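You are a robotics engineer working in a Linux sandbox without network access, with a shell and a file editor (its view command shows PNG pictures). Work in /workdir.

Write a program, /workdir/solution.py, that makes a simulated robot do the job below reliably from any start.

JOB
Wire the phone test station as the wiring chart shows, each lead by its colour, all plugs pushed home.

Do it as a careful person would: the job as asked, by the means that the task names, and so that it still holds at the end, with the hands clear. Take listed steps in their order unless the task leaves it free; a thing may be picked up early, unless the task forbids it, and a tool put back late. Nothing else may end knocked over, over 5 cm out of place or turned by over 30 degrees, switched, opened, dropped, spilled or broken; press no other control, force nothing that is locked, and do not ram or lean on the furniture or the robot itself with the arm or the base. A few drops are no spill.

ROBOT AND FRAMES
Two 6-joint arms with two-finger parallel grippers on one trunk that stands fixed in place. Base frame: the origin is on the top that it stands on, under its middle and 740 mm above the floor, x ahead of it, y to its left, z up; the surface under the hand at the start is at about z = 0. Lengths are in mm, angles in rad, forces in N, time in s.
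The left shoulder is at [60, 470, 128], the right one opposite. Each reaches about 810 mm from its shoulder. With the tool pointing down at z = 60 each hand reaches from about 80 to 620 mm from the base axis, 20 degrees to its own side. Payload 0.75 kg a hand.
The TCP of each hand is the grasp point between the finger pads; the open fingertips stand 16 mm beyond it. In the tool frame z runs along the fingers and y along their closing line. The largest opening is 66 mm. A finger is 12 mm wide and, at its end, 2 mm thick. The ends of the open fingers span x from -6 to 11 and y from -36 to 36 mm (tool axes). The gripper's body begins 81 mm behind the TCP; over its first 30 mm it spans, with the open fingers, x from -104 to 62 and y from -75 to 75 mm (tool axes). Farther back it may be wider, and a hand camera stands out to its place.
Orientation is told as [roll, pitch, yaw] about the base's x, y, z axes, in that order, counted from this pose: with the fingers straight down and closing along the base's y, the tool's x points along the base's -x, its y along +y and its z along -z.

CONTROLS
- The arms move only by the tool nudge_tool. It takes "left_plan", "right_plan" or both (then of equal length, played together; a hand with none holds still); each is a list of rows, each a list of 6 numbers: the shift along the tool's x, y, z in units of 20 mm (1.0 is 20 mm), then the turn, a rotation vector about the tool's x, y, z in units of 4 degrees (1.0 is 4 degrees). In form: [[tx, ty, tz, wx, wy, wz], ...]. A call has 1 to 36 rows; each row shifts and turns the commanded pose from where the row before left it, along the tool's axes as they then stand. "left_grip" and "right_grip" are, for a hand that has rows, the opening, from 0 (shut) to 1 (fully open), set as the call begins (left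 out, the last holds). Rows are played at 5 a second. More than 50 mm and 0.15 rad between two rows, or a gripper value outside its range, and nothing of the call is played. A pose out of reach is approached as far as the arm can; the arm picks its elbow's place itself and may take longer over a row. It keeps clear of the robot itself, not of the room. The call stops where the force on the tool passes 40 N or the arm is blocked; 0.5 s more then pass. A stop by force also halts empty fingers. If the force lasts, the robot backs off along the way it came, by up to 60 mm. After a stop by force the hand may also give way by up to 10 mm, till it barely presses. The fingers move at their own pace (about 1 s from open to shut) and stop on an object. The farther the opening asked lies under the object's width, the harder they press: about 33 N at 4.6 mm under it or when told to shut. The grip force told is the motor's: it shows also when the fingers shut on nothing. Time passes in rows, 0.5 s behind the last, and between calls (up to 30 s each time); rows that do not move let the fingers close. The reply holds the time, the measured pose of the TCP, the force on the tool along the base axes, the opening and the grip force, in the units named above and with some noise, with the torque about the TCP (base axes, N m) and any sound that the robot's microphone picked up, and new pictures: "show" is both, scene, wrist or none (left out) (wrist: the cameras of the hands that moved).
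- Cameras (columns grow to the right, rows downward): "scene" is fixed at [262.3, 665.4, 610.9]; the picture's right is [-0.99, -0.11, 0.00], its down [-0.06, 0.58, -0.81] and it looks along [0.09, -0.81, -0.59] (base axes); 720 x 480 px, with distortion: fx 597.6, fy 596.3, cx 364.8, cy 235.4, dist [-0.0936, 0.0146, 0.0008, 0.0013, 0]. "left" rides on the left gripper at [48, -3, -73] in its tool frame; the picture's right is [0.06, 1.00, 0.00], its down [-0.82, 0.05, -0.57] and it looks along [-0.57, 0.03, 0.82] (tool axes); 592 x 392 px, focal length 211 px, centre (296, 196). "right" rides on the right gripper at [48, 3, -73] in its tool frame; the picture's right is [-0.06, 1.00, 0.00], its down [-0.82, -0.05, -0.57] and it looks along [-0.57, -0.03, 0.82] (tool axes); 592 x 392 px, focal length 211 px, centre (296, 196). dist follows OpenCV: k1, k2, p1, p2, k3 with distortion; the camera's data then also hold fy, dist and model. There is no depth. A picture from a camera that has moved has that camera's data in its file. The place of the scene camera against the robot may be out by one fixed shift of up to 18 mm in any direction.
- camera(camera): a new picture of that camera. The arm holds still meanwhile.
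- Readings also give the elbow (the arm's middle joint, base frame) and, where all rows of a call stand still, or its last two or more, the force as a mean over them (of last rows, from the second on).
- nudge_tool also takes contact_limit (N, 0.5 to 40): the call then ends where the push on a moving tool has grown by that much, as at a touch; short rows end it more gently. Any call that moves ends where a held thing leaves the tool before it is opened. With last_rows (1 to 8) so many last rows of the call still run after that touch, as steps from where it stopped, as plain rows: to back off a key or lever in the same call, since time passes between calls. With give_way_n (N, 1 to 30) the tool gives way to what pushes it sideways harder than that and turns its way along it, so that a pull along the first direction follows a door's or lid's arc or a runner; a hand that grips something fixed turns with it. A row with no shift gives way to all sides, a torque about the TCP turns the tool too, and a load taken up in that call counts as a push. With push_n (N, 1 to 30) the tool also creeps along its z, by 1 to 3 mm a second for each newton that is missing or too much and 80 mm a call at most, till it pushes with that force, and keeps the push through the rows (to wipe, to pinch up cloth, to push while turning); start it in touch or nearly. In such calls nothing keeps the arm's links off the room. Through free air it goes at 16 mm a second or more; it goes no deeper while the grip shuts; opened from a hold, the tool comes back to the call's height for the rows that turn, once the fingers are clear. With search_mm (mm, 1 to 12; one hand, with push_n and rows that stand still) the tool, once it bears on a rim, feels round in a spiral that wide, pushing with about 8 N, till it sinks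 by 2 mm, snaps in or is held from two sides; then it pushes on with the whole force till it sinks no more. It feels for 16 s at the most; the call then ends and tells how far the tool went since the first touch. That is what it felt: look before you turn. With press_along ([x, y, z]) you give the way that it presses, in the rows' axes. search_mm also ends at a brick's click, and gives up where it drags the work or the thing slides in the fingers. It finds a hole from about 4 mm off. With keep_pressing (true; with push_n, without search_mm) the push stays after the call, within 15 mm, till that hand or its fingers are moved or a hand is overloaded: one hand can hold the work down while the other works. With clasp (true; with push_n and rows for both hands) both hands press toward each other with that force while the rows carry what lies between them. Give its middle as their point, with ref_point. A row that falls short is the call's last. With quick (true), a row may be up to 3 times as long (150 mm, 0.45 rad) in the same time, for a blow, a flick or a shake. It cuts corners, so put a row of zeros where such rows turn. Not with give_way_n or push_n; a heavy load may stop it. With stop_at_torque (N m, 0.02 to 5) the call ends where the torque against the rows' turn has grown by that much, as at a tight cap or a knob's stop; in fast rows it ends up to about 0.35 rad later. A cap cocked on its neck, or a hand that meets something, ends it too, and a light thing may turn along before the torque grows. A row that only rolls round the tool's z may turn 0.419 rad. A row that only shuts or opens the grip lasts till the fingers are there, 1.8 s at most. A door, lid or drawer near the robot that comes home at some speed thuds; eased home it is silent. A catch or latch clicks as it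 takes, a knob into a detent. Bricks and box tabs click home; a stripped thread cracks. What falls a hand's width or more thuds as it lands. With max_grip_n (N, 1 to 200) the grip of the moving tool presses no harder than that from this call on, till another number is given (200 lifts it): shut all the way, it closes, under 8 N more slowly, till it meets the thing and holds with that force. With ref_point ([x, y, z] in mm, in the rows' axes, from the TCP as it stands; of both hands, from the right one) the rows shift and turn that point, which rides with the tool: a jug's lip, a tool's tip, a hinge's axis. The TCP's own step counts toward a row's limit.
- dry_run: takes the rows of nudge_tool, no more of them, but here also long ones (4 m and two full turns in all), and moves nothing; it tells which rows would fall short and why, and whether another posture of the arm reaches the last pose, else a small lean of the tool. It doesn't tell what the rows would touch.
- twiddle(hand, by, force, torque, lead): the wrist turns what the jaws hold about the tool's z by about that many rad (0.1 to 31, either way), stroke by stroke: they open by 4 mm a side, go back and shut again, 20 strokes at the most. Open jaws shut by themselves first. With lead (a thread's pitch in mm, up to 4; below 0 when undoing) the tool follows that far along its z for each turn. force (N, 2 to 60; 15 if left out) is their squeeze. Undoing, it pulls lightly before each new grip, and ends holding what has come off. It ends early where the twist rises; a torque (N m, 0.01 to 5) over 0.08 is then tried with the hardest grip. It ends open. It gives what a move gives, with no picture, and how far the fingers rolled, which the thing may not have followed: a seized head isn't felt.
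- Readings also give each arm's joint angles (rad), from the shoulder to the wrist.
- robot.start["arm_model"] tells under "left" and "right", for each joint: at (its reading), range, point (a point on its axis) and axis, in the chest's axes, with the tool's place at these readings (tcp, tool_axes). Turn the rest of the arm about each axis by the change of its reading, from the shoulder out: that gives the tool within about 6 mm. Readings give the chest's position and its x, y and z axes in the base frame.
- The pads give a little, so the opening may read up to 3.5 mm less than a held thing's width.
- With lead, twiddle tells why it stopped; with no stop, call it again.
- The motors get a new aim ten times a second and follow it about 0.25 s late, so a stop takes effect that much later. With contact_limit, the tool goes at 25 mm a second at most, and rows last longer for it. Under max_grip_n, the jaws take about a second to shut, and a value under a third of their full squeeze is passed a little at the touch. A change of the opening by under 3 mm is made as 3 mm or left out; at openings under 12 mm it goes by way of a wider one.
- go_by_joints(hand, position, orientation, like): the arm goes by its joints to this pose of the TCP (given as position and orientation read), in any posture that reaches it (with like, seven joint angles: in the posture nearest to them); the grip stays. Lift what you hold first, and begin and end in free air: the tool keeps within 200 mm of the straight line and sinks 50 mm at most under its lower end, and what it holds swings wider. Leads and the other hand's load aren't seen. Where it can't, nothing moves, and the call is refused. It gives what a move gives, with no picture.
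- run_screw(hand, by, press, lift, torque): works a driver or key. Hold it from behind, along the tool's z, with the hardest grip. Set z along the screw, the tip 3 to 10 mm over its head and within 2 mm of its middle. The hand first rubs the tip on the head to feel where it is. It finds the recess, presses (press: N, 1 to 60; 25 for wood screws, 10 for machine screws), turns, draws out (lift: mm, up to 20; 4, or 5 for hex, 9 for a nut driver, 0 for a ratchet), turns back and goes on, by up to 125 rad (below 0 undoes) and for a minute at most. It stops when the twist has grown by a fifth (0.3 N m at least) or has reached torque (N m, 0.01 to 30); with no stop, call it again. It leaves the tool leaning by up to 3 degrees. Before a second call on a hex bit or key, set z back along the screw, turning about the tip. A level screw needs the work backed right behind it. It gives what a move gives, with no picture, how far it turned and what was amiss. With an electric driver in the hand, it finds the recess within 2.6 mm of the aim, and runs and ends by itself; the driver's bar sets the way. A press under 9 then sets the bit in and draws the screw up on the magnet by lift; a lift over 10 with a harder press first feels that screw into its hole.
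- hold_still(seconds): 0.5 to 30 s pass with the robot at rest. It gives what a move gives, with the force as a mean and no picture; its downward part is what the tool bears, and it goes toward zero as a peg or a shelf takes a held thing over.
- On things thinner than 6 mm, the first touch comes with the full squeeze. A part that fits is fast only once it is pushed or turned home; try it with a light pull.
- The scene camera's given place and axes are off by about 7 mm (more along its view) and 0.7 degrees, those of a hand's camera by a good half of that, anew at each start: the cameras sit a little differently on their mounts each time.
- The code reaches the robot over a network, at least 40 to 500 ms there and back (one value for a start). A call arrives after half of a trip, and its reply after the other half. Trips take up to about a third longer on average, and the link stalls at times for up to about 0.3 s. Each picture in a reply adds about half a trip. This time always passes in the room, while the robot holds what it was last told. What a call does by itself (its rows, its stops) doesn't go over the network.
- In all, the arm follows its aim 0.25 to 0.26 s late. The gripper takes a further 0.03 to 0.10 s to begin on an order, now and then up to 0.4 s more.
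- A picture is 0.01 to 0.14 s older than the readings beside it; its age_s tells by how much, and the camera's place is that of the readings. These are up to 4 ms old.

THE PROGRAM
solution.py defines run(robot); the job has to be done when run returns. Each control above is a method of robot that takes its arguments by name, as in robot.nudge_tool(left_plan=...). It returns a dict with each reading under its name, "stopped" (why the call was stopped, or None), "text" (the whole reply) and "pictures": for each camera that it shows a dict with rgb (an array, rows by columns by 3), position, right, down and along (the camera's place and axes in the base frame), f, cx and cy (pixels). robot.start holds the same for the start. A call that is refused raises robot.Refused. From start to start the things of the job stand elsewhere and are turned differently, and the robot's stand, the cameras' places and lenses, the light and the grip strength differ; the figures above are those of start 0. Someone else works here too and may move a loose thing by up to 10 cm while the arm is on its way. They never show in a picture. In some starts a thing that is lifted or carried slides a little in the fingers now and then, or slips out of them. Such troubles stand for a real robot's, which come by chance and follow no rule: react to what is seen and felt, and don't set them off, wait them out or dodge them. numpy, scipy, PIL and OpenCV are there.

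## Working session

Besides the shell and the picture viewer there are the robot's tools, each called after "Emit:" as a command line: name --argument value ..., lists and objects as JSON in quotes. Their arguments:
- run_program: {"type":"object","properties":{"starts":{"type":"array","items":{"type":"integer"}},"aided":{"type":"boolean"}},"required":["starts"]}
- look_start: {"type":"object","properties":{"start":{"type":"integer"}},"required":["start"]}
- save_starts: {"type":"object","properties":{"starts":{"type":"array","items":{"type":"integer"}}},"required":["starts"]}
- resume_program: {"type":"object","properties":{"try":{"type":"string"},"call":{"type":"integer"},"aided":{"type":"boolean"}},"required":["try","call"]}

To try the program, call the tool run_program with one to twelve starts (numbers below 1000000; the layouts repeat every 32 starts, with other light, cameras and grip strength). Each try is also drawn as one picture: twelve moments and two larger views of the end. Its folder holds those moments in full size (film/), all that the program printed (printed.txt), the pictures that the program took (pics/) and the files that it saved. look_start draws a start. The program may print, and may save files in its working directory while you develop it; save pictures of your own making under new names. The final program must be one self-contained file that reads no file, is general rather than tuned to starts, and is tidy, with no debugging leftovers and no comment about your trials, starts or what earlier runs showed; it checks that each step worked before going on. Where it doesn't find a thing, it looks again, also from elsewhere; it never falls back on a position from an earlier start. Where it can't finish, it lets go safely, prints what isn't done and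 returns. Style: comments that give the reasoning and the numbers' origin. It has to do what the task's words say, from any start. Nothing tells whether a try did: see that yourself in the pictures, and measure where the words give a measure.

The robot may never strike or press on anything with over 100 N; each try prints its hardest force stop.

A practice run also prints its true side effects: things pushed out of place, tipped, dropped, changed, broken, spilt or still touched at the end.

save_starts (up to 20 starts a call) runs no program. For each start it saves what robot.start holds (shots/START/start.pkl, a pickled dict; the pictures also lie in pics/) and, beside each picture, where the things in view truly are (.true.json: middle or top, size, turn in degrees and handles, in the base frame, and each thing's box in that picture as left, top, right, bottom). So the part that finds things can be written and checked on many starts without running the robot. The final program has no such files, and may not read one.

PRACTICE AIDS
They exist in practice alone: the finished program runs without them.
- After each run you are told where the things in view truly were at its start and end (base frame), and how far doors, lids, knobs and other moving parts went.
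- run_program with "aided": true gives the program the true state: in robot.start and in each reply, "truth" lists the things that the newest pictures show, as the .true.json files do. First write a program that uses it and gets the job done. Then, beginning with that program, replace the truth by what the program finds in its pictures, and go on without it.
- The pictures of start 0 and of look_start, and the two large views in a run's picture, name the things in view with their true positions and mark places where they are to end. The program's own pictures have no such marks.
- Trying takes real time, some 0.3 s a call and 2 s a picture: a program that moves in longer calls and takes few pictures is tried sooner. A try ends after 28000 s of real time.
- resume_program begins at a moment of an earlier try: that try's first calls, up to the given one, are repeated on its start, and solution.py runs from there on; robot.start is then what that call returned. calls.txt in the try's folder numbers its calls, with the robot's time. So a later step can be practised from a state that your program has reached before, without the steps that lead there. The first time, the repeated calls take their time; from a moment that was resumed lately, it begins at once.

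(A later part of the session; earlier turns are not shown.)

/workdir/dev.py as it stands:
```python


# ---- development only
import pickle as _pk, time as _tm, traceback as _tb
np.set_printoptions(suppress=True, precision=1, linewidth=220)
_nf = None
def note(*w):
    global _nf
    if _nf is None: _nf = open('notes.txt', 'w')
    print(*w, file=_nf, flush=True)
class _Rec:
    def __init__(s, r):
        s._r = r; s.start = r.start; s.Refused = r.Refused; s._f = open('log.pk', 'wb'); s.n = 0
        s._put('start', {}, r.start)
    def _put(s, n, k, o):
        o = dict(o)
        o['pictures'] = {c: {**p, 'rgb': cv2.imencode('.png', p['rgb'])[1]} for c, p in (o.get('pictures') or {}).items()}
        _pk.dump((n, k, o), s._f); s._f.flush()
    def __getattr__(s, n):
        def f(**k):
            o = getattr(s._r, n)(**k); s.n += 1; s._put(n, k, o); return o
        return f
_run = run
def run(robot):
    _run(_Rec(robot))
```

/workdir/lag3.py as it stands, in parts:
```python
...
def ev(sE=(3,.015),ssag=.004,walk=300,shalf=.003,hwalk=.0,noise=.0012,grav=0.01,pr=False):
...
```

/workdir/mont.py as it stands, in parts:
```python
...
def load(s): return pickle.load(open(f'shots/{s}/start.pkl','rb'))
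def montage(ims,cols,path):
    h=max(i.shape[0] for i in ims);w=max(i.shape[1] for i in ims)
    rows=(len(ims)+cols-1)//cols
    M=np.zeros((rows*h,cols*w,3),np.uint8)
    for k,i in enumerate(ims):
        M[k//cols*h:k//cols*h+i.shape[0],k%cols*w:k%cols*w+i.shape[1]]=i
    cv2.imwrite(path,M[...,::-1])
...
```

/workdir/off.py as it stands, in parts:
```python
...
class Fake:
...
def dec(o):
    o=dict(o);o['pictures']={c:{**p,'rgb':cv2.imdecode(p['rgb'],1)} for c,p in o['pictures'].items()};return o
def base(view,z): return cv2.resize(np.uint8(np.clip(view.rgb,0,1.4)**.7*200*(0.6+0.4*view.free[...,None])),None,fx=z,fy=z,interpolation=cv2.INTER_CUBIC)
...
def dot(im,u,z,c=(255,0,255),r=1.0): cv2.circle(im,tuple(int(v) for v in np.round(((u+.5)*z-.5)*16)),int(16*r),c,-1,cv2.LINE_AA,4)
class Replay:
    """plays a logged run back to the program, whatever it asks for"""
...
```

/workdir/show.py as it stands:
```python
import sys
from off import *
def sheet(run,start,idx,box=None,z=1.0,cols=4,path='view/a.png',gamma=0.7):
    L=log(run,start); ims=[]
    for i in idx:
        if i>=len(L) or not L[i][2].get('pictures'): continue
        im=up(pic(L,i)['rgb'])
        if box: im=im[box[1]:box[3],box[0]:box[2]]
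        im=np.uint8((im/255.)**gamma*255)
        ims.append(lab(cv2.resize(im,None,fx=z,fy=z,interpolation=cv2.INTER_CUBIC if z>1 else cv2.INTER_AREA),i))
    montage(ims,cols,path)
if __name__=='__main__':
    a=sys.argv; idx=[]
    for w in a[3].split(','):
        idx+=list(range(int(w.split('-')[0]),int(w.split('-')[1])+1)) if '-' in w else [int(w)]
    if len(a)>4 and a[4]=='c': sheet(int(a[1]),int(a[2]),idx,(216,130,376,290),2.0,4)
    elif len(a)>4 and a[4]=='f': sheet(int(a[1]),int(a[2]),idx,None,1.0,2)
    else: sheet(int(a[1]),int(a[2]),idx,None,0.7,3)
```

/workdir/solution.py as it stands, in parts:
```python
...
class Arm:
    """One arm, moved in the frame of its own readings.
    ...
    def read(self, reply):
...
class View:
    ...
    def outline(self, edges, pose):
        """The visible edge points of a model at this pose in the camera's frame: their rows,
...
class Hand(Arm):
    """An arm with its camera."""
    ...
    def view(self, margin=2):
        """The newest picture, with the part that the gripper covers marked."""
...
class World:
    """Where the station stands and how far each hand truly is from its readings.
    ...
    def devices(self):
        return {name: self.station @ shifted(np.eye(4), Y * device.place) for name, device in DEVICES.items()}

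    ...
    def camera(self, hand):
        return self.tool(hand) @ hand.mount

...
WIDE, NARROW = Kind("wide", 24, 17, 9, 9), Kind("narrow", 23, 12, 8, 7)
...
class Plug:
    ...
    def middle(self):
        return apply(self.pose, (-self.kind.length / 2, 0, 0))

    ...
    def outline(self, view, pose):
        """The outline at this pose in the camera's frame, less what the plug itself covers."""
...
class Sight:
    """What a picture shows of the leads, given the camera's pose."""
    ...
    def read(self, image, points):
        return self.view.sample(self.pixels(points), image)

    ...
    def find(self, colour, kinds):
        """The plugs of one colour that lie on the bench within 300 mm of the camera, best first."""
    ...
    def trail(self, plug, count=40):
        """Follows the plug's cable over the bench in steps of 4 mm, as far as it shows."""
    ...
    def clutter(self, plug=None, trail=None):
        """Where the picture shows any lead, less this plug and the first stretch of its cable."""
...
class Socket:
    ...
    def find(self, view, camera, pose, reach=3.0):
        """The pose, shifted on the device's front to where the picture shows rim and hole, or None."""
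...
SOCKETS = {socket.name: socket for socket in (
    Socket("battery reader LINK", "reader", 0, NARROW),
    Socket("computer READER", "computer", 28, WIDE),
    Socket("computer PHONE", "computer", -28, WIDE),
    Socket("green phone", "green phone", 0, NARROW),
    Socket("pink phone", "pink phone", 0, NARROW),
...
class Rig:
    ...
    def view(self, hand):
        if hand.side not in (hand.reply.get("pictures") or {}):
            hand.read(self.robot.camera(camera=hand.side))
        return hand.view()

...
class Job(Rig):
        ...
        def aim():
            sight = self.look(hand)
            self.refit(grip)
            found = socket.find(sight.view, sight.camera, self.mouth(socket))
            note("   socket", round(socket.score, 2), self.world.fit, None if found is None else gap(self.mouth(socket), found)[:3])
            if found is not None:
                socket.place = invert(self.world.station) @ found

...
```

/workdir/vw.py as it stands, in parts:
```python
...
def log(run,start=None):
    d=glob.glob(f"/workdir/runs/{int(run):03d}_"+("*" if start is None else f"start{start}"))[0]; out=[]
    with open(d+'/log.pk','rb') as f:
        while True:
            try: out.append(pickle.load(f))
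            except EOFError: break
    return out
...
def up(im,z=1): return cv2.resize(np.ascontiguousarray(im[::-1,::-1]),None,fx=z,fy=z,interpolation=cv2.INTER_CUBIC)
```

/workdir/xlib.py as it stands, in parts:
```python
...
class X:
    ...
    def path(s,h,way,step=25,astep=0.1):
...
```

View /workdir/runs/013_start2/film.png

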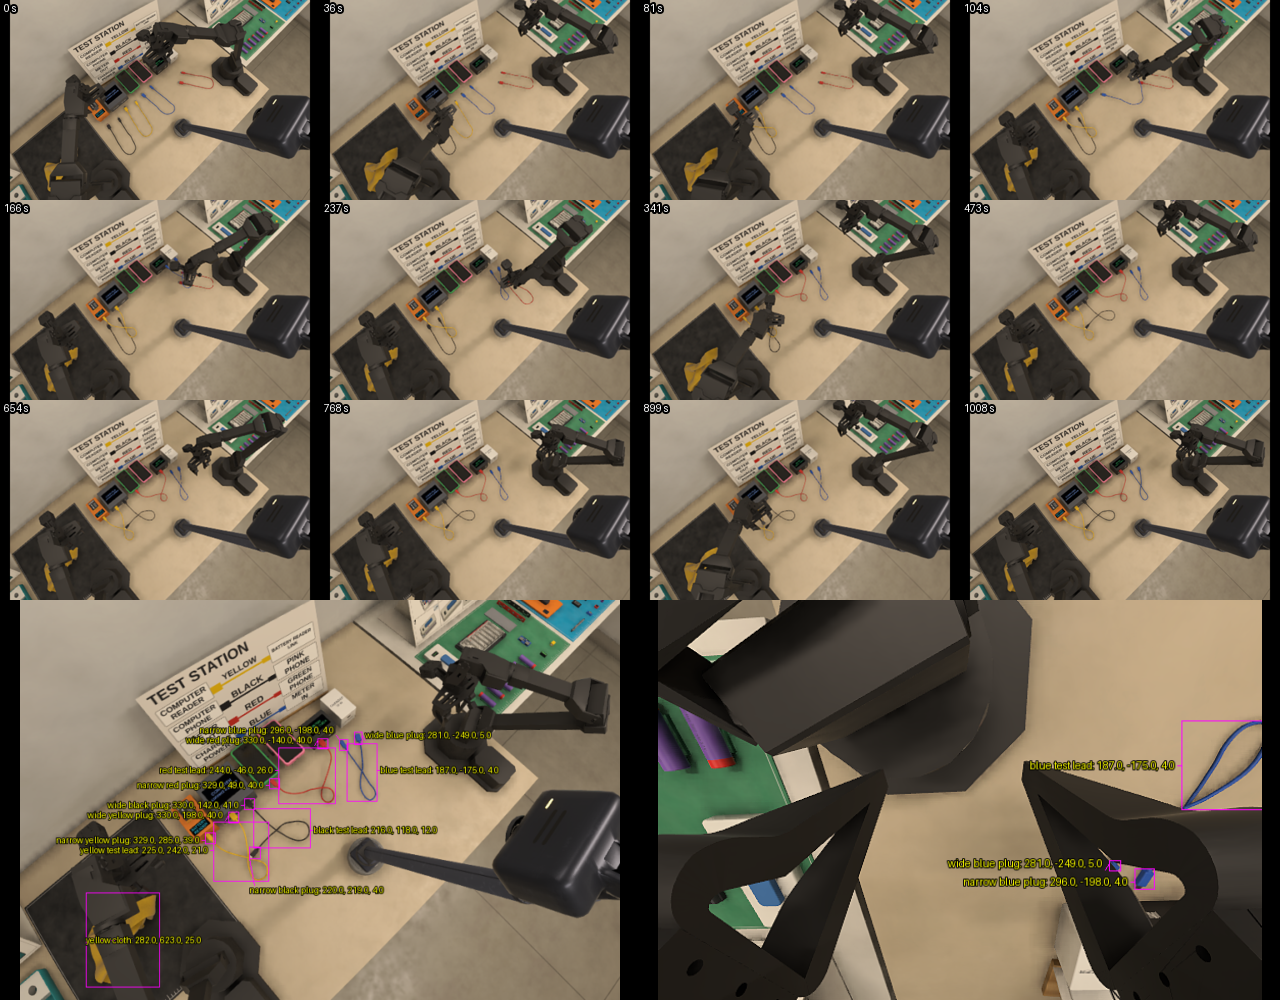

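```bash
cd /workdir; python3 show.py 13 2 71-106,137,149,160,175,176; grep -A12 "push 173" runs/013_start2/notes.txt | cut -c1-100
```

```text
   push 173 [ 1.   0.  -0.8  1.2  3.3 -0.9] snap [9.0, 0.5, 0.7] stopped in row 3 (left hand): it sa
   look 176 left [277. 237.] (109, 135)
   look 178 right [238. -44.] (119, 127)
   look 179 right [267.   0.] (104, 116)
      saw black narrow [223. 214.] 98 0.35
   look 180 right [ 267. -140.] (118, 140)
   look 181 right [157.   0.] (79, 83)
   look 182 right [ 157. -140.] (51, 63)
   look 184 left [267. 140.] (95, 118)
      saw black narrow [220. 226.] 99 0.6
   look 185 left [220. 226.] (107, 123)
   look 186 left [157. 140.] (54, 66)
   look 188 right [ 267. -280.] (68, 68)
```

View /workdir/view/a.png

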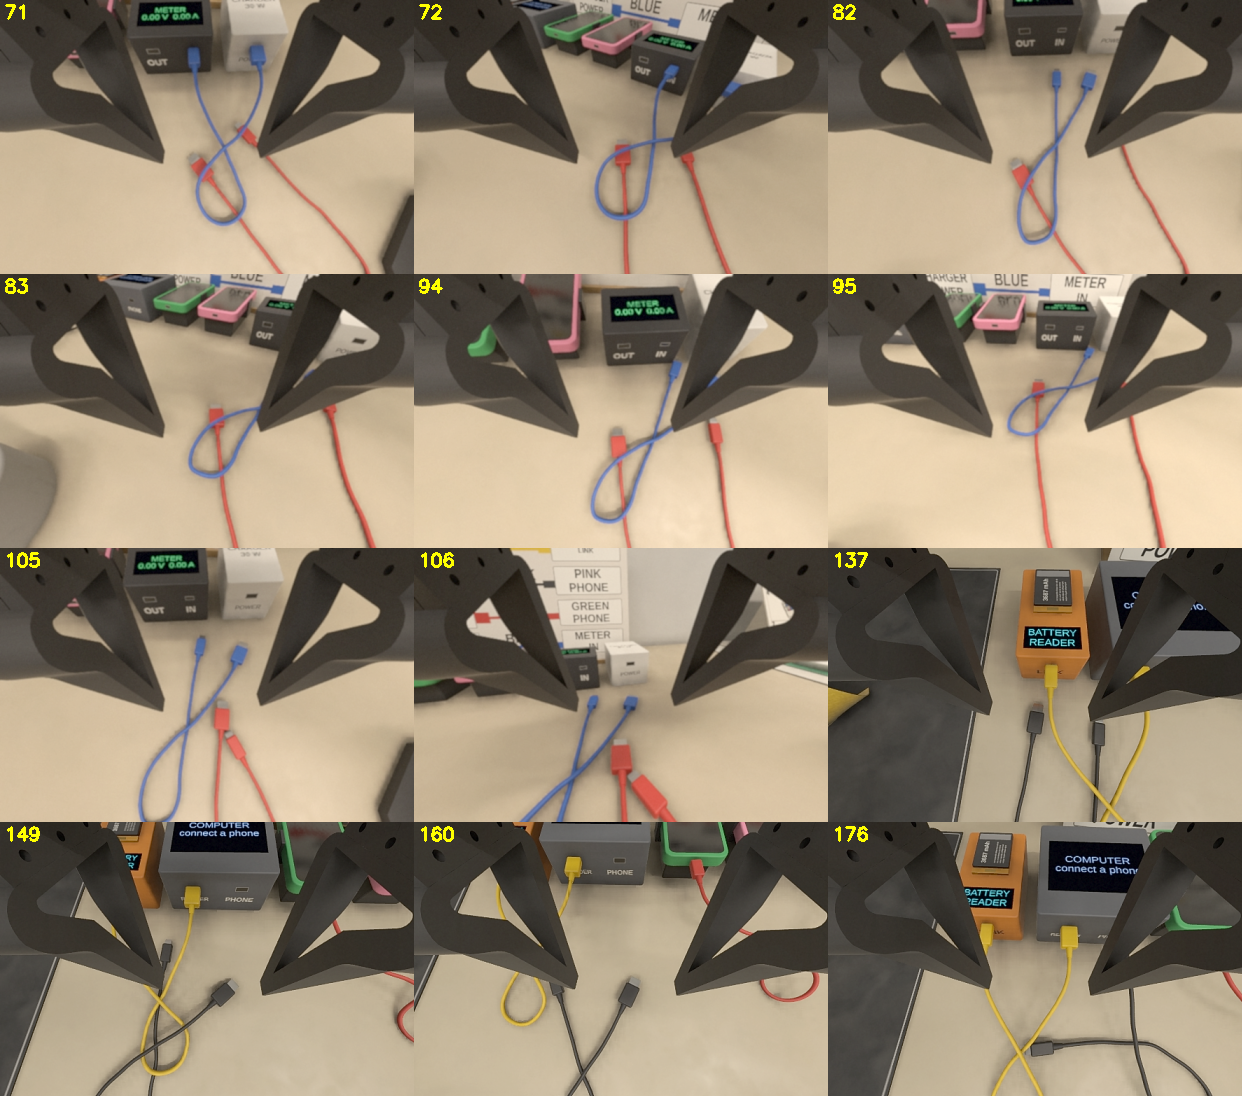

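```bash
cd /workdir
cat >> dev.py <<'EOF'
_Job_init = Job.__init__
def _init(self, robot):
    _Job_init(self, robot); robot.__dict__['job'] = self
Job.__init__ = _init
def _state(job):
    simple = lambda o: {k: copy.deepcopy(v) for k, v in o.__dict__.items() if k not in ('robot', 'reply')}
    plug = lambda p: p and (p.colour, p.kind.name, p.pose)
    return dict(world=simple(job.world), hands=[simple(h) for h in job.hands], busy=job.busy and job.busy.side, held=plug(job.held),
                seen=[plug(p) for p in job.seen.values()], home={s.name: c for s, c in job.home.items()},
                places={n: s.place for n, s in SOCKETS.items()})
def _restore(robot, d, reply):
    job = Job.__new__(Job); job.robot = robot; job.hands = []
    for h in d['hands']:
        H = Hand.__new__(Hand); H.__dict__.update(h); H.robot = robot; H.reply = reply; job.hands.append(H)
    job.world = World(job.hands); job.world.__dict__.update(d['world'])
    plug = lambda p: p and Plug(p[0], WIDE if p[1] == 'wide' else NARROW, p[2])
    job.busy = {h.side: h for h in job.hands}.get(d['busy']); job.held = plug(d['held']); job.mirages = []
    job.seen = {(p.colour, p.kind): p for p in map(plug, d['seen'])}; job.home = {SOCKETS[n]: c for n, c in d['home'].items()}
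    for n, p in d['places'].items(): SOCKETS[n].place = p
    return job
def _getattr(s, n):
    def f(**k):
        # the state as it stands after the last reply was worked in; only the aim is already that of this call
        if 'job' in s.__dict__:
            st = _state(s.job)
            for h, H in zip(st['hands'], s.job.hands):
                h['next_aim'] = h['aim']
                h['aim'] = getattr(H, '_aim0', h['aim']) if H.side + '_plan' in k else h['aim']
            with open('states.pk', 'ab') as g: _pk.dump((s.n, st), g)
        o = getattr(s._r, n)(**k); s.n += 1; s._put(n, k, o); return o
    return f
_Rec.__getattr__ = _getattr
_rows = Arm.rows
def _rows2(self, poses):
    self._aim0 = self.aim
    return _rows(self, poses)
Arm.rows = _rows2
EOF
cat > mkstates.py <<'EOF'
# replays a logged run with its own sources to get states.pk
import sys,os,glob
from off import Replay,log
run,start=map(int,sys.argv[1:3]); d=glob.glob(f'/workdir/runs/{run:03d}_start{start}')[0]
src=open(d+'/solution.py').read().split('# ---- development only')[0]+open('/workdir/dev.py').read()
L=log(run,start); os.makedirs('/tmp/rp',exist_ok=True); os.chdir('/tmp/rp')
if os.path.exists('states.pk'): os.remove('states.pk')
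g={}; exec(src,g)
try: g['run'](Replay(L))
except Exception as e: print(repr(e))
os.system(f'cp states.pk {d}/')
EOF
(python3 mkstates.py 13 0; python3 mkstates.py 13 2); cat >> off.py <<'EOF'
import pickle
exec('def _restore'+open('/workdir/dev.py').read().split('def _restore')[1].split('def _getattr')[0])
def states(run,start):
    out={}
    with open(glob.glob(f'/workdir/runs/{run:03d}_start{start}')[0]+'/states.pk','rb') as f:
        while True:
            try: n,s=pickle.load(f); out[n]=s
            except EOFError: return out
class Run:
    def __init__(s,run,start): s.L=log(run,start); s.S=states(run,start)
    def job(s,n):
        R=Fake(None); R.n=n; o=s.L[n][2]; return _restore(R,s.S[n],dec(o) if o.get('pictures') else o)
    def sight(s,n):
        J=s.job(n); H=[h for h in J.hands if h.side in s.L[n][2]['pictures']][0]
        return J,H,Sight(H.view(),J.world.camera(H),J.world.devices())
def outl(im,S,plug,z,c=(255,0,255)):
    for u in plug.outline(S.view,S.into@plug.pose)[1]: dot(im,u,z,c)
def grey(a,z): return cv2.resize(np.uint8(np.clip(a,0,1)*255)[...,None].repeat(3,2),None,fx=z,fy=z,interpolation=cv2.INTER_NEAREST)
EOF
cat > t3.py <<'EOF'
from off import *
R=Run(13,2); ims=[]
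for n in (176,185,137):
    J,H,S=R.sight(n); P=S.find('black',[NARROW,WIDE]); print(n,[(p.kind.name,p.middle.round(),round(np.degrees(p.heading)),round(p.merit,2)) for p in P])
    im=base(S.view,1)
    for p in P: outl(im,S,p,1)
    p=P[0]; ims+=[up(im),up(grey(S.like['black'],1)*np.uint8([1,0,0])+grey(S.clutter(p,S.trail(p)),1)*np.uint8([0,1,0])+grey(S.bench*.3,1)*np.uint8([0,0,1]))]
montage(ims,2,'view/a.png')
EOF
python3 t3.py
```

```text
Setback("the arm can't get there")
home 7 calls 431
176 [('narrow', array([182., 388.,   4.]), 0, np.float64(0.22)), ('wide', array([286., 391.,   4.]), -180, np.float64(0.2)), ('wide', array([215., 384.,   4.]), 178, np.float64(0.2)), ('narrow', array([186., 411.,   4.]), 130, np.float64(0.0)), ('narrow', array([290., 465.,   4.]), 180, np.float64(0.0)), ('narrow', array([226., 439.,   4.]), 0, np.float64(0.0))]
185 [('wide', array([127., 390.,   4.]), 0, np.float64(0.21)), ('wide', array([225., 384.,   4.]), 5, np.float64(0.18)), ('narrow', array([220., 450.,   4.]), 0, np.float64(0.0)), ('narrow', array([125., 407.,   4.]), 60, np.float64(0.0)), ('narrow', array([200., 451.,   4.]), 0, np.float64(0.0)), ('narrow', array([221., 417.,   4.]), 0, np.float64(0.0))]
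137 [('wide', array([288., 305.,   5.]), -7, np.float64(0.79)), ('narrow', array([501., 390.,   4.]), 180, np.float64(0.2)), ('wide', array([284., 391.,   5.]), -180, np.float64(0.18)), ('narrow', array([421., 389.,   4.]), -180, np.float64(0.17)), ('narrow', array([470., 410.,   4.]), 0, np.float64(0.0)), ('narrow', array([194., 484.,   4.]), 0, np.float64(0.0))]
```

View /workdir/view/a.png

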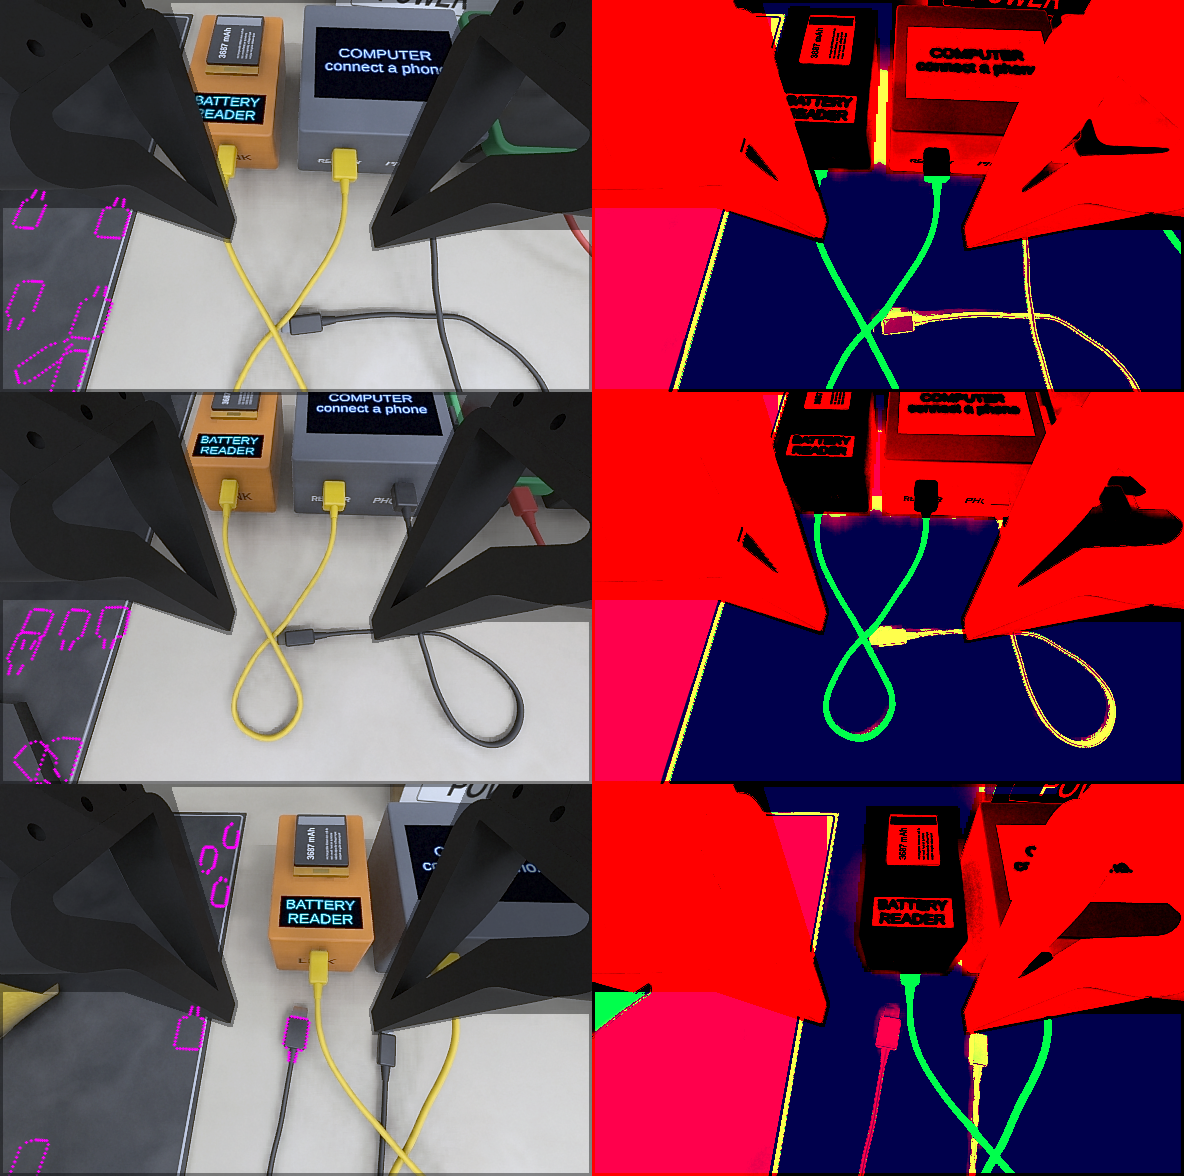

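```bash
cd /workdir; sed -i "s/^D=.*/D=[[x for x in r if x[0]=='stop' or x[2]<170] for a in ((13,0),(13,2),(12,2)) for r in data(*a).values()]/" lag3.py; cat >> lag3.py <<'EOF'
print('base2',ev(ssag=.002,hwalk=.001,grav=1e-6), ev(ssag=.002,hwalk=.001,grav=.02), ev(ssag=.003,hwalk=.001,grav=1e-6,sE=(4,.02),noise=.001))
EOF
python3 lag3.py
```

```text
[  3.97  10.9    8.01   3.48   1.19   5.7  -10.52   5.02  -9.63   2.45   0.05   3.84   0.    26.85  -8.28  19.28  15.38  -0.  ]
[ 3.07 10.54  7.25  0.47  1.44  3.43 -6.3   9.38  5.35  6.88  4.09 -5.68  0.   25.87 24.5  34.7  15.9  -0.01]
[ 4.16  8.48  6.71  1.91  0.54  5.34  2.22 10.75  0.27  2.17  4.86  1.67  0.   28.96 24.98 12.35 10.73  0.01]
[ 5.53  8.12  8.39  0.9   3.52  2.    2.67  7.49 -1.    1.7  -4.39  4.64  0.   20.53 15.25 33.63 10.02  0.01]
[ 4.95  7.49  9.33  1.5   0.75  3.48 -1.98  7.44  2.34  3.   -0.15 -6.64  0.    8.13 18.04 16.75  7.75  0.  ]
[ 4.59  5.74  7.45  0.25  3.62  3.51 -2.89 -2.66  6.82 -0.13  2.01  2.84  0.    9.97  6.35 20.86  4.29  0.  ]
[2.72, 6.37, 1.48, 3.18]
sE (1, 0.002) [2.51, 5.48, 1.6, 3.79]
sE (3, 0.005) [2.68, 5.96, 1.53, 3.34]
sE (5, 0.03) [2.77, 6.81, 1.47, 3.1]
ssag 0.001 [2.7, 6.93, 1.43, 2.88]
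ssag 0.002 [2.66, 6.6, 1.47, 2.93]
ssag 0.008 [2.68, 6.28, 1.51, 3.67]
hwalk 0.0005 [2.7, 6.65, 1.45, 3.36]
hwalk 0.001 [2.56, 6.81, 1.46, 3.42]
hwalk 0.002 [2.58, 6.78, 1.61, 3.74]
noise 0.0005 [2.78, 6.91, 1.49, 3.47]
noise 0.002 [2.66, 5.61, 1.42, 3.04]
grav 1e-06 [2.77, 6.78, 1.47, 3.77]
grav 0.03 [2.77, 6.78, 1.5, 3.12]
base2 [2.52, 6.88, 1.56, 3.19] [2.58, 8.16, 1.49, 3.13] [2.6, 7.12, 1.45, 3.59]
```

```bash
cd /workdir && wc -l src/*.py dev.py off.py && cat src/a_arm.py
```

```text
  185 src/a_arm.py
  180 src/b_shapes.py
   87 src/c_hand.py
  149 src/d_world.py
  225 src/e_plugs.py
   55 src/f_sockets.py
  139 src/g_rig.py
  356 src/h_job.py
    4 src/z_main.py
   62 dev.py
   47 off.py
 1489 total
import copy

import cv2
import numpy as np
from scipy.spatial.transform import Rotation

# ---------------------------------------------------------------- geometry

FINGERS_DOWN = np.diag([-1.0, 1.0, -1.0])   # the tool's axes at orientation [0, 0, 0]


def turn(vector):
    return cv2.Rodrigues(np.asarray(vector, float))[0]


def turn_vector(matrix):
    return Rotation.from_matrix(matrix).as_rotvec()


def about_z(angle):
    return turn([0, 0, angle])


def tool_axes(heading, lean):
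    """Fingers that close level, across `heading`, and point `lean` rad ahead of straight down."""
    return about_z(heading) @ turn([0, -lean, 0]) @ FINGERS_DOWN


def frame(axes, origin):
    pose = np.eye(4)
    pose[:3, :3], pose[:3, 3] = axes, origin
    return pose


def invert(pose):
    return frame(pose[:3, :3].T, -pose[:3, :3].T @ pose[:3, 3])


def apply(pose, points):
    return np.asarray(points, float) @ pose[:3, :3].T + pose[:3, 3]


def shifted(pose, shift):
    return frame(pose[:3, :3], pose[:3, 3] + shift)


def along(distance):
    return shifted(np.eye(4), (distance, 0, 0))


def lattice(*ranges):
    """All points whose coordinates come from these ranges, as a list."""
    return np.stack(np.meshgrid(*ranges, indexing="ij"), -1).reshape(-1, len(ranges)).astype(float)


def gap(a, b):
    """Shift and turn, in base axes, that take pose a to pose b."""
    return np.r_[b[:3, 3] - a[:3, 3], turn_vector(b[:3, :3] @ a[:3, :3].T)]


def moved(pose, step):
    return frame(turn(step[3:]) @ pose[:3, :3], pose[:3, 3] + step[:3])


# ---------------------------------------------------------------- arms

class Arm:
    """One arm, moved in the frame of its own readings.

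    Each joint is a soft spring with dry friction: it stops a nearly fixed angle short of its
    aim. So every aim is put that far beyond the goal, joint by joint, and the angles are
    learnt from where the joints come to rest.
    """

    JOINTS = [0, 1, 3, 4, 5, 6]     # the third of the seven listed joints is fixed

    def __init__(self, robot, side):
        self.robot, self.side = robot, side
        model = robot.start["arm_model"][side]
        chest = np.array(robot.start["chest position"])
        self.q0 = np.array(model["at"])[self.JOINTS]
        self.limits = np.array(model["range"])[self.JOINTS]
        self.points = np.array(model["point"])[self.JOINTS] + chest
        self.axes = np.array(model["axis"])[self.JOINTS]
        self.axes /= np.linalg.norm(self.axes, axis=1)[:, None]
        self.tool0 = frame(Rotation.from_matrix(np.transpose(model["tool_axes"])).as_matrix(),
                           np.array(model["tcp"]) + chest)
        self.lag = np.outer([-1, 1], [0.005, 0.009, 0.009, 0.012, 0.004, 0.010])
        self.heard = ""
        self.read(robot.start)
        self.aim = self.pose

    def read(self, reply):
        self.reply = reply
        axes = Rotation.from_euler("xyz", reply[self.side + "_orientation"]).as_matrix()
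        self.pose = frame(axes @ FINGERS_DOWN, reply[self.side + "_position"])
        # The pose is told more finely than the joint angles, so these are worked out from it.
        told = np.array(reply[self.side + "_joint angles"])[self.JOINTS]
        self.q = self.inverse(self.pose, told)
        if self.q is None:
            self.q = told
        self.opening = reply[self.side + "_gripper_width"]
        self.heard += str(reply.get("heard", ""))

    def forward(self, q):
        """The tool's pose and its Jacobian (shift, turn) at joint angles q."""
        link = np.eye(4)
        axes, points = np.empty((6, 3)), np.empty((6, 3))
        for j in range(6):
            axes[j], points[j] = link[:3, :3] @ self.axes[j], apply(link, self.points[j])
            spin = turn(self.axes[j] * (q[j] - self.q0[j]))
            link = link @ frame(spin, self.points[j] - spin @ self.points[j])
        tool = link @ self.tool0
        return tool, np.vstack([np.cross(axes, tool[:3, 3] - points).T, axes.T])

    def inverse(self, pose, q):
        """Joint angles near q for this pose, or None where it is out of reach."""
        q = np.array(q, float)
        for _ in range(40):
            tool, jacobian = self.forward(q)
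            step = np.linalg.lstsq(jacobian, gap(tool, pose), rcond=None)[0]
            size = np.abs(step).max()
            q += step * min(1.0, 0.3 / max(size, 1e-9))
            if size < 1e-5:
                return q
        return None

    def rows(self, poses):
        """nudge_tool rows that lead the aim through these poses."""
        rows = []
        for pose in poses:
            step = invert(self.aim) @ pose
            shift, spin = step[:3, 3], turn_vector(step[:3, :3])
            parts = int(max(np.linalg.norm(shift) / 49, np.linalg.norm(spin) / 0.147)) + 1
            for k in range(parts):
                rows.append([float(v) for v in np.r_[turn(-spin * k / parts) @ shift / 20,
                                                     np.degrees(spin) / 4] / parts])
            self.aim = pose
        return rows

    def plan(self, goals, pace):
        """Aims for straight lines through the goals, each joint's lag made up for."""
        aims, pose, q, way = [], self.pose, self.q, np.zeros(6)
        for goal in goals:
            step = gap(pose, goal)
            count = int(max(np.linalg.norm(step[:3]) / pace, np.linalg.norm(step[3:]) / 0.1)) + 1
            for k in range(1, count + 1):
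                ahead = self.inverse(moved(pose, step * k / count), q)
                way = np.where(np.abs(ahead - q) > 0.0006, np.sign(ahead - q), way)
                q = ahead
                lead = self.lag.mean(0) + way * (self.lag[1] - self.lag[0]) / 2
                aims.append(self.forward(q + lead)[0])
            pose = goal
        return aims, q + lead, way

    def play(self, aims, grip=None, **options):
        rows = self.rows(aims)
        if grip is not None:
            options[self.side + "_grip"] = min(1.0, grip / 66.0)
        for first in range(0, len(rows), 36):
            last = first + 36 >= len(rows)
            given = options if last else {k: v for k, v in options.items() if k != "show"}
            self.read(self.robot.nudge_tool(**{self.side + "_plan": rows[first:first + 36]}, **given))
            if self.reply["stopped"]:
                self.aim = self.pose
                break
        return self.reply

    def move(self, *goals, pace=30.0, free=True, **options):
        """Goes through the goals. Where nothing is in the way, the lags are learnt."""
        before = self.q
        aims, q_aim, way = self.plan(goals, pace)
        self.play(aims + aims[-1:], **options)
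        if free and not self.reply["stopped"]:
            if np.abs(q_aim - self.q).max() > 0.06:
                # The robot has cut a row short, and aims where the arm now is.
                self.aim = self.forward(self.q + self.lag.mean(0) + way * (self.lag[1] - self.lag[0]) / 2)[0]
                return self.reply
            for j in np.flatnonzero(way):
                side = int(way[j] > 0)
                error = q_aim[j] - self.q[j] - self.lag[side, j]
                # A joint that hasn't stirred tells only that its lag is at least as large.
                if (self.q[j] - before[j]) * way[j] > 0.002 or error * way[j] > 0:
                    self.lag[side, j] += 0.6 * error
        return self.reply
```

```bash
cd /workdir && cat src/g_rig.py src/z_main.py dev.py off.py
```

```text
# ---------------------------------------------------------------- moving and looking

class Setback(Exception):
    """A step didn't work, and may be tried again."""


def heading_of(tool):
    return np.arctan2(-tool[0, 1], tool[1, 1])


class Rig:
    """Both hands, moved by their true poses. Only one at a time is out over the bench."""

    def __init__(self, robot):
        self.robot = robot
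        self.hands = [Hand(robot, side) for side in ("left", "right")]
        self.world = World(self.hands)
        self.busy = None

    def posture(self, hand, pose):
        """The joint readings for a true pose of the tool, or None where the arm can't well take it."""
        wrist, shoulder = apply(pose, (0, 0, -200)), hand.points[1]
        # Upper arm and forearm are 606 mm together; the trunk is a pole of 45 mm radius at the origin.
        reach = wrist[:2] - shoulder[:2]
        nearest = shoulder[:2] + reach * np.clip(-shoulder[:2] @ reach / (reach @ reach), 0, 1)
        if not 150 < np.linalg.norm(wrist - shoulder) < 585 or np.linalg.norm(nearest) < 110:
            return None
        bearing = np.arctan2(reach[1], reach[0])
        roll = (heading_of(pose) - bearing + np.pi) % (2 * np.pi) - np.pi
        q = self.world.reading(hand, pose, np.array([-hand.sign * bearing, 0.2, 1.5, 0, 1.3, hand.sign * roll]))
        if q is None or np.any(q < hand.limits[:, 0] + 0.08) or np.any(q > hand.limits[:, 1] - 0.08) or q[4] < 0.2:
            return None
        return q

    def clear(self, pose, opening):
        """Whether the gripper keeps off the devices and the trunk."""
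        points = apply(pose, gripper_points(opening))
        for name, place in self.world.devices().items():
            local = apply(invert(place), points)
            if np.all((local > DEVICES[name].low - 2) & (local < DEVICES[name].high + 2), 1).any():
                return False
        return np.linalg.norm(points[:, :2], axis=1).min() > 70

    def reaches(self, hand, opening, *poses):
        return all(self.posture(hand, pose) is not None and self.clear(pose, opening) for pose in poses)

    def passable(self, hand, poses):
        pose, q = self.world.tool(hand), hand.q
        for goal in poses:
            step = gap(pose, goal)
            count = int(max(np.linalg.norm(step[:3]) / 40, np.linalg.norm(step[3:]) / 0.2)) + 1
            for k in range(1, count + 1):
                q = self.world.reading(hand, moved(pose, step * k / count), q)
                if q is None or np.any(q < hand.limits[:, 0] + 0.03) or np.any(q > hand.limits[:, 1] - 0.03) or q[4] < 0.1:
                    return False
            pose = goal
        return True

    def go(self, hand, *poses, **options):
        """Moves the tool straight through true poses."""
        if not self.passable(hand, poses):
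            raise Setback("the arm can't get there")
        goals, q = [], hand.q
        for pose in poses:
            q = self.world.reading(hand, pose, q)
            goals.append(hand.forward(q)[0])
        hand.move(*goals, **options)
        if hand.reply["stopped"]:
            raise Setback(hand.reply["stopped"])

    def settle(self, hand, pose, within, **options):
        """Goes to a pose, and again while friction leaves the tool too far to the side of it."""
        for _ in range(3):
            self.go(hand, pose, **options)
            if np.linalg.norm(gap(self.world.tool(hand), pose)[:2]) < within:
                break

    def travel(self, hand, goal, height=110.0, **options):
        """Up, over and down to a pose, turning the way round that the wrist allows."""
        self.call(hand)
        here = self.world.tool(hand)
        ends = [shifted(pose, Z * max(0, height - pose[2, 3])) for pose in (here, goal)]
        spin = (heading_of(goal) - heading_of(here) + np.pi) % (2 * np.pi) - np.pi
        middle = (ends[0][:3, 3] + ends[1][:3, 3]) / 2
        routes = [[]] + [[frame(tool_axes(heading_of(here) + total / 2, 0.15), middle + Y * hand.sign * aside)]
                         for total in (spin, spin - np.sign(spin) * 2 * np.pi) for aside in (0, 50, 120)]
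        for route in routes:
            poses = [ends[0], *route, ends[1], goal]
            if self.passable(hand, poses):
                return self.go(hand, *poses, **options)
        raise Setback("the arm can't get there")

    def call(self, hand):
        """Makes room for a hand: the other one goes to its own side."""
        other = self.busy
        if other not in (None, hand):
            self.travel(other, frame(tool_axes(0, 0.1), (290, 420 * other.sign, 220)), pace=45)
        self.busy = hand

    def view(self, hand):
        if hand.side not in (hand.reply.get("pictures") or {}):
            hand.read(self.robot.camera(camera=hand.side))
        return hand.view()

    def look(self, hand):
        """Brings the map up to date with the hand's picture, and gives what it shows."""
        view = self.view(hand)
        self.world.observe(hand, view)
        return Sight(view, self.world.camera(hand), self.world.devices())

    def look_down(self, spot, hands):
        """Looks at a spot from as nearly above it as one of these hands can. Where that isn't
        possible, it looks from behind: most cables run that way, so their height misleads least."""
        for asides in ((0, 35), (70, 110, 160)):
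            for hand in hands:
                for aside in asides:
                    for lean, ahead in ((-0.3, -15), (-0.55, 30), (-0.1, -45), (0.1, -75), (0.3, -110), (-0.7, 70)):
                        axes, eye = tool_axes(0, lean), np.array([spot[0] + ahead, spot[1] + aside * hand.sign, 180])
                        pose = frame(axes, eye - axes @ hand.mount[:3, 3])
                        if self.reaches(hand, 66, pose):
                            self.travel(hand, pose, pace=45, grip=66, show="wrist")
                            return self.look(hand)
        return None

    def survey(self):
        """Each hand finds its camera's mount over the bare bench, and then the station."""
        for hand in self.hands[::-1]:
            for x, y in ((190, 170), (170, 100), (220, 260)):
                self.travel(hand, frame(tool_axes(0, -0.35), (x, y * hand.sign, 175)), pace=45, grip=66, show="wrist")
                if hand.find_mount() > 0.6:
                    break
            for x, y, z, lean in ((260, 130, 290, 0.55), (300, 80, 300, 0.45), (220, 160, 300, 0.6)):
                self.travel(hand, frame(tool_axes(0, lean), (x, y * hand.sign, z)), pace=45, show="wrist")
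                if self.world.survey(hand, hand.view()):
                    break
            else:
                raise Setback("the station isn't to be seen")


def run(robot):
    Job(robot).run()


# ---- development only
import pickle as _pk, time as _tm, traceback as _tb
np.set_printoptions(suppress=True, precision=1, linewidth=220)
_nf = None
def note(*w):
    global _nf
    if _nf is None: _nf = open('notes.txt', 'w')
    print(*w, file=_nf, flush=True)
class _Rec:
    def __init__(s, r):
        s._r = r; s.start = r.start; s.Refused = r.Refused; s._f = open('log.pk', 'wb'); s.n = 0
        s._put('start', {}, r.start)
    def _put(s, n, k, o):
        o = dict(o)
        o['pictures'] = {c: {**p, 'rgb': cv2.imencode('.png', p['rgb'])[1]} for c, p in (o.get('pictures') or {}).items()}
        _pk.dump((n, k, o), s._f); s._f.flush()
    def __getattr__(s, n):
        def f(**k):
            o = getattr(s._r, n)(**k); s.n += 1; s._put(n, k, o); return o
        return f
_run = run
def run(robot):
    _run(_Rec(robot))
_Job_init = Job.__init__
def _init(self, robot):
    _Job_init(self, robot); robot.__dict__['job'] = self
Job.__init__ = _init
def _state(job):
    simple = lambda o: {k: copy.deepcopy(v) for k, v in o.__dict__.items() if k not in ('robot', 'reply')}
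    plug = lambda p: p and (p.colour, p.kind.name, p.pose)
    return dict(world=simple(job.world), hands=[simple(h) for h in job.hands], busy=job.busy and job.busy.side, held=plug(job.held),
                seen=[plug(p) for p in job.seen.values()], home={s.name: c for s, c in job.home.items()},
                places={n: s.place for n, s in SOCKETS.items()})
def _restore(robot, d, reply):
    job = Job.__new__(Job); job.robot = robot; job.hands = []
    for h in d['hands']:
        H = Hand.__new__(Hand); H.__dict__.update(h); H.robot = robot; H.reply = reply; job.hands.append(H)
    job.world = World(job.hands); job.world.__dict__.update(d['world'])
    plug = lambda p: p and Plug(p[0], WIDE if p[1] == 'wide' else NARROW, p[2])
    job.busy = {h.side: h for h in job.hands}.get(d['busy']); job.held = plug(d['held']); job.mirages = []
    job.seen = {(p.colour, p.kind): p for p in map(plug, d['seen'])}; job.home = {SOCKETS[n]: c for n, c in d['home'].items()}
    for n, p in d['places'].items(): SOCKETS[n].place = p
    return job
def _getattr(s, n):
    def f(**k):
        # the state as it stands after the last reply was worked in; only the aim is already that of this call
        if 'job' in s.__dict__:
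            st = _state(s.job)
            for h, H in zip(st['hands'], s.job.hands):
                h['next_aim'] = h['aim']
                h['aim'] = getattr(H, '_aim0', h['aim']) if H.side + '_plan' in k else h['aim']
            with open('states.pk', 'ab') as g: _pk.dump((s.n, st), g)
        o = getattr(s._r, n)(**k); s.n += 1; s._put(n, k, o); return o
    return f
_Rec.__getattr__ = _getattr
_rows = Arm.rows
def _rows2(self, poses):
    self._aim0 = self.aim
    return _rows(self, poses)
Arm.rows = _rows2
import glob
exec(''.join(open(f).read() for f in sorted(glob.glob('/workdir/src/[a-y]_*.py'))))
from vw import log,pic,up,lab,crop,montage,load
import time
note=print
np.set_printoptions(suppress=True,precision=2,linewidth=220)
class Fake:
    def __init__(s,o): s.start=o
def dec(o):
    o=dict(o);o['pictures']={c:{**p,'rgb':cv2.imdecode(p['rgb'],1)} for c,p in o['pictures'].items()};return o
def base(view,z): return cv2.resize(np.uint8(np.clip(view.rgb,0,1.4)**.7*200*(0.6+0.4*view.free[...,None])),None,fx=z,fy=z,interpolation=cv2.INTER_CUBIC)
def draw(W,hand,view,z=2,im=None):
    im=base(view,z);p=W.match(view,W.camera(hand),W.devices(),2)[0]
    for u in view.project(apply(invert(W.camera(hand))@W.station,p)): dot(im,u,z)
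    return im
def dot(im,u,z,c=(255,0,255),r=1.0): cv2.circle(im,tuple(int(v) for v in np.round(((u+.5)*z-.5)*16)),int(16*r),c,-1,cv2.LINE_AA,4)
class Replay:
    """plays a logged run back to the program, whatever it asks for"""
    Refused=RuntimeError
    def __init__(s,L): s.L=L;s.n=0;s.start=dec(L[0][2])
    def __getattr__(s,name):
        def f(**k):
            s.n+=1
            if s.n>=len(s.L): raise StopIteration
            assert s.L[s.n][0]==name,(s.n,name,s.L[s.n][0])
            o=s.L[s.n][2]
            return dec(o) if o.get('pictures') else o
        return f
def deg(g): return np.r_[g[:3], np.degrees(g[3:])]
import pickle
exec('def _restore'+open('/workdir/dev.py').read().split('def _restore')[1].split('def _getattr')[0])
def states(run,start):
    out={}
    with open(glob.glob(f'/workdir/runs/{run:03d}_start{start}')[0]+'/states.pk','rb') as f:
        while True:
            try: n,s=pickle.load(f); out[n]=s
            except EOFError: return out
class Run:
    def __init__(s,run,start): s.L=log(run,start); s.S=states(run,start)
    def job(s,n):
        R=Fake(None); R.n=n; o=s.L[n][2]; return _restore(R,s.S[n],dec(o) if o.get('pictures') else o)
    def sight(s,n):
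        J=s.job(n); H=[h for h in J.hands if h.side in s.L[n][2]['pictures']][0]
        return J,H,Sight(H.view(),J.world.camera(H),J.world.devices())
def outl(im,S,plug,z,c=(255,0,255)):
    for u in plug.outline(S.view,S.into@plug.pose)[1]: dot(im,u,z,c)
def grey(a,z): return cv2.resize(np.uint8(np.clip(a,0,1)*255)[...,None].repeat(3,2),None,fx=z,fy=z,interpolation=cv2.INTER_NEAREST)
```

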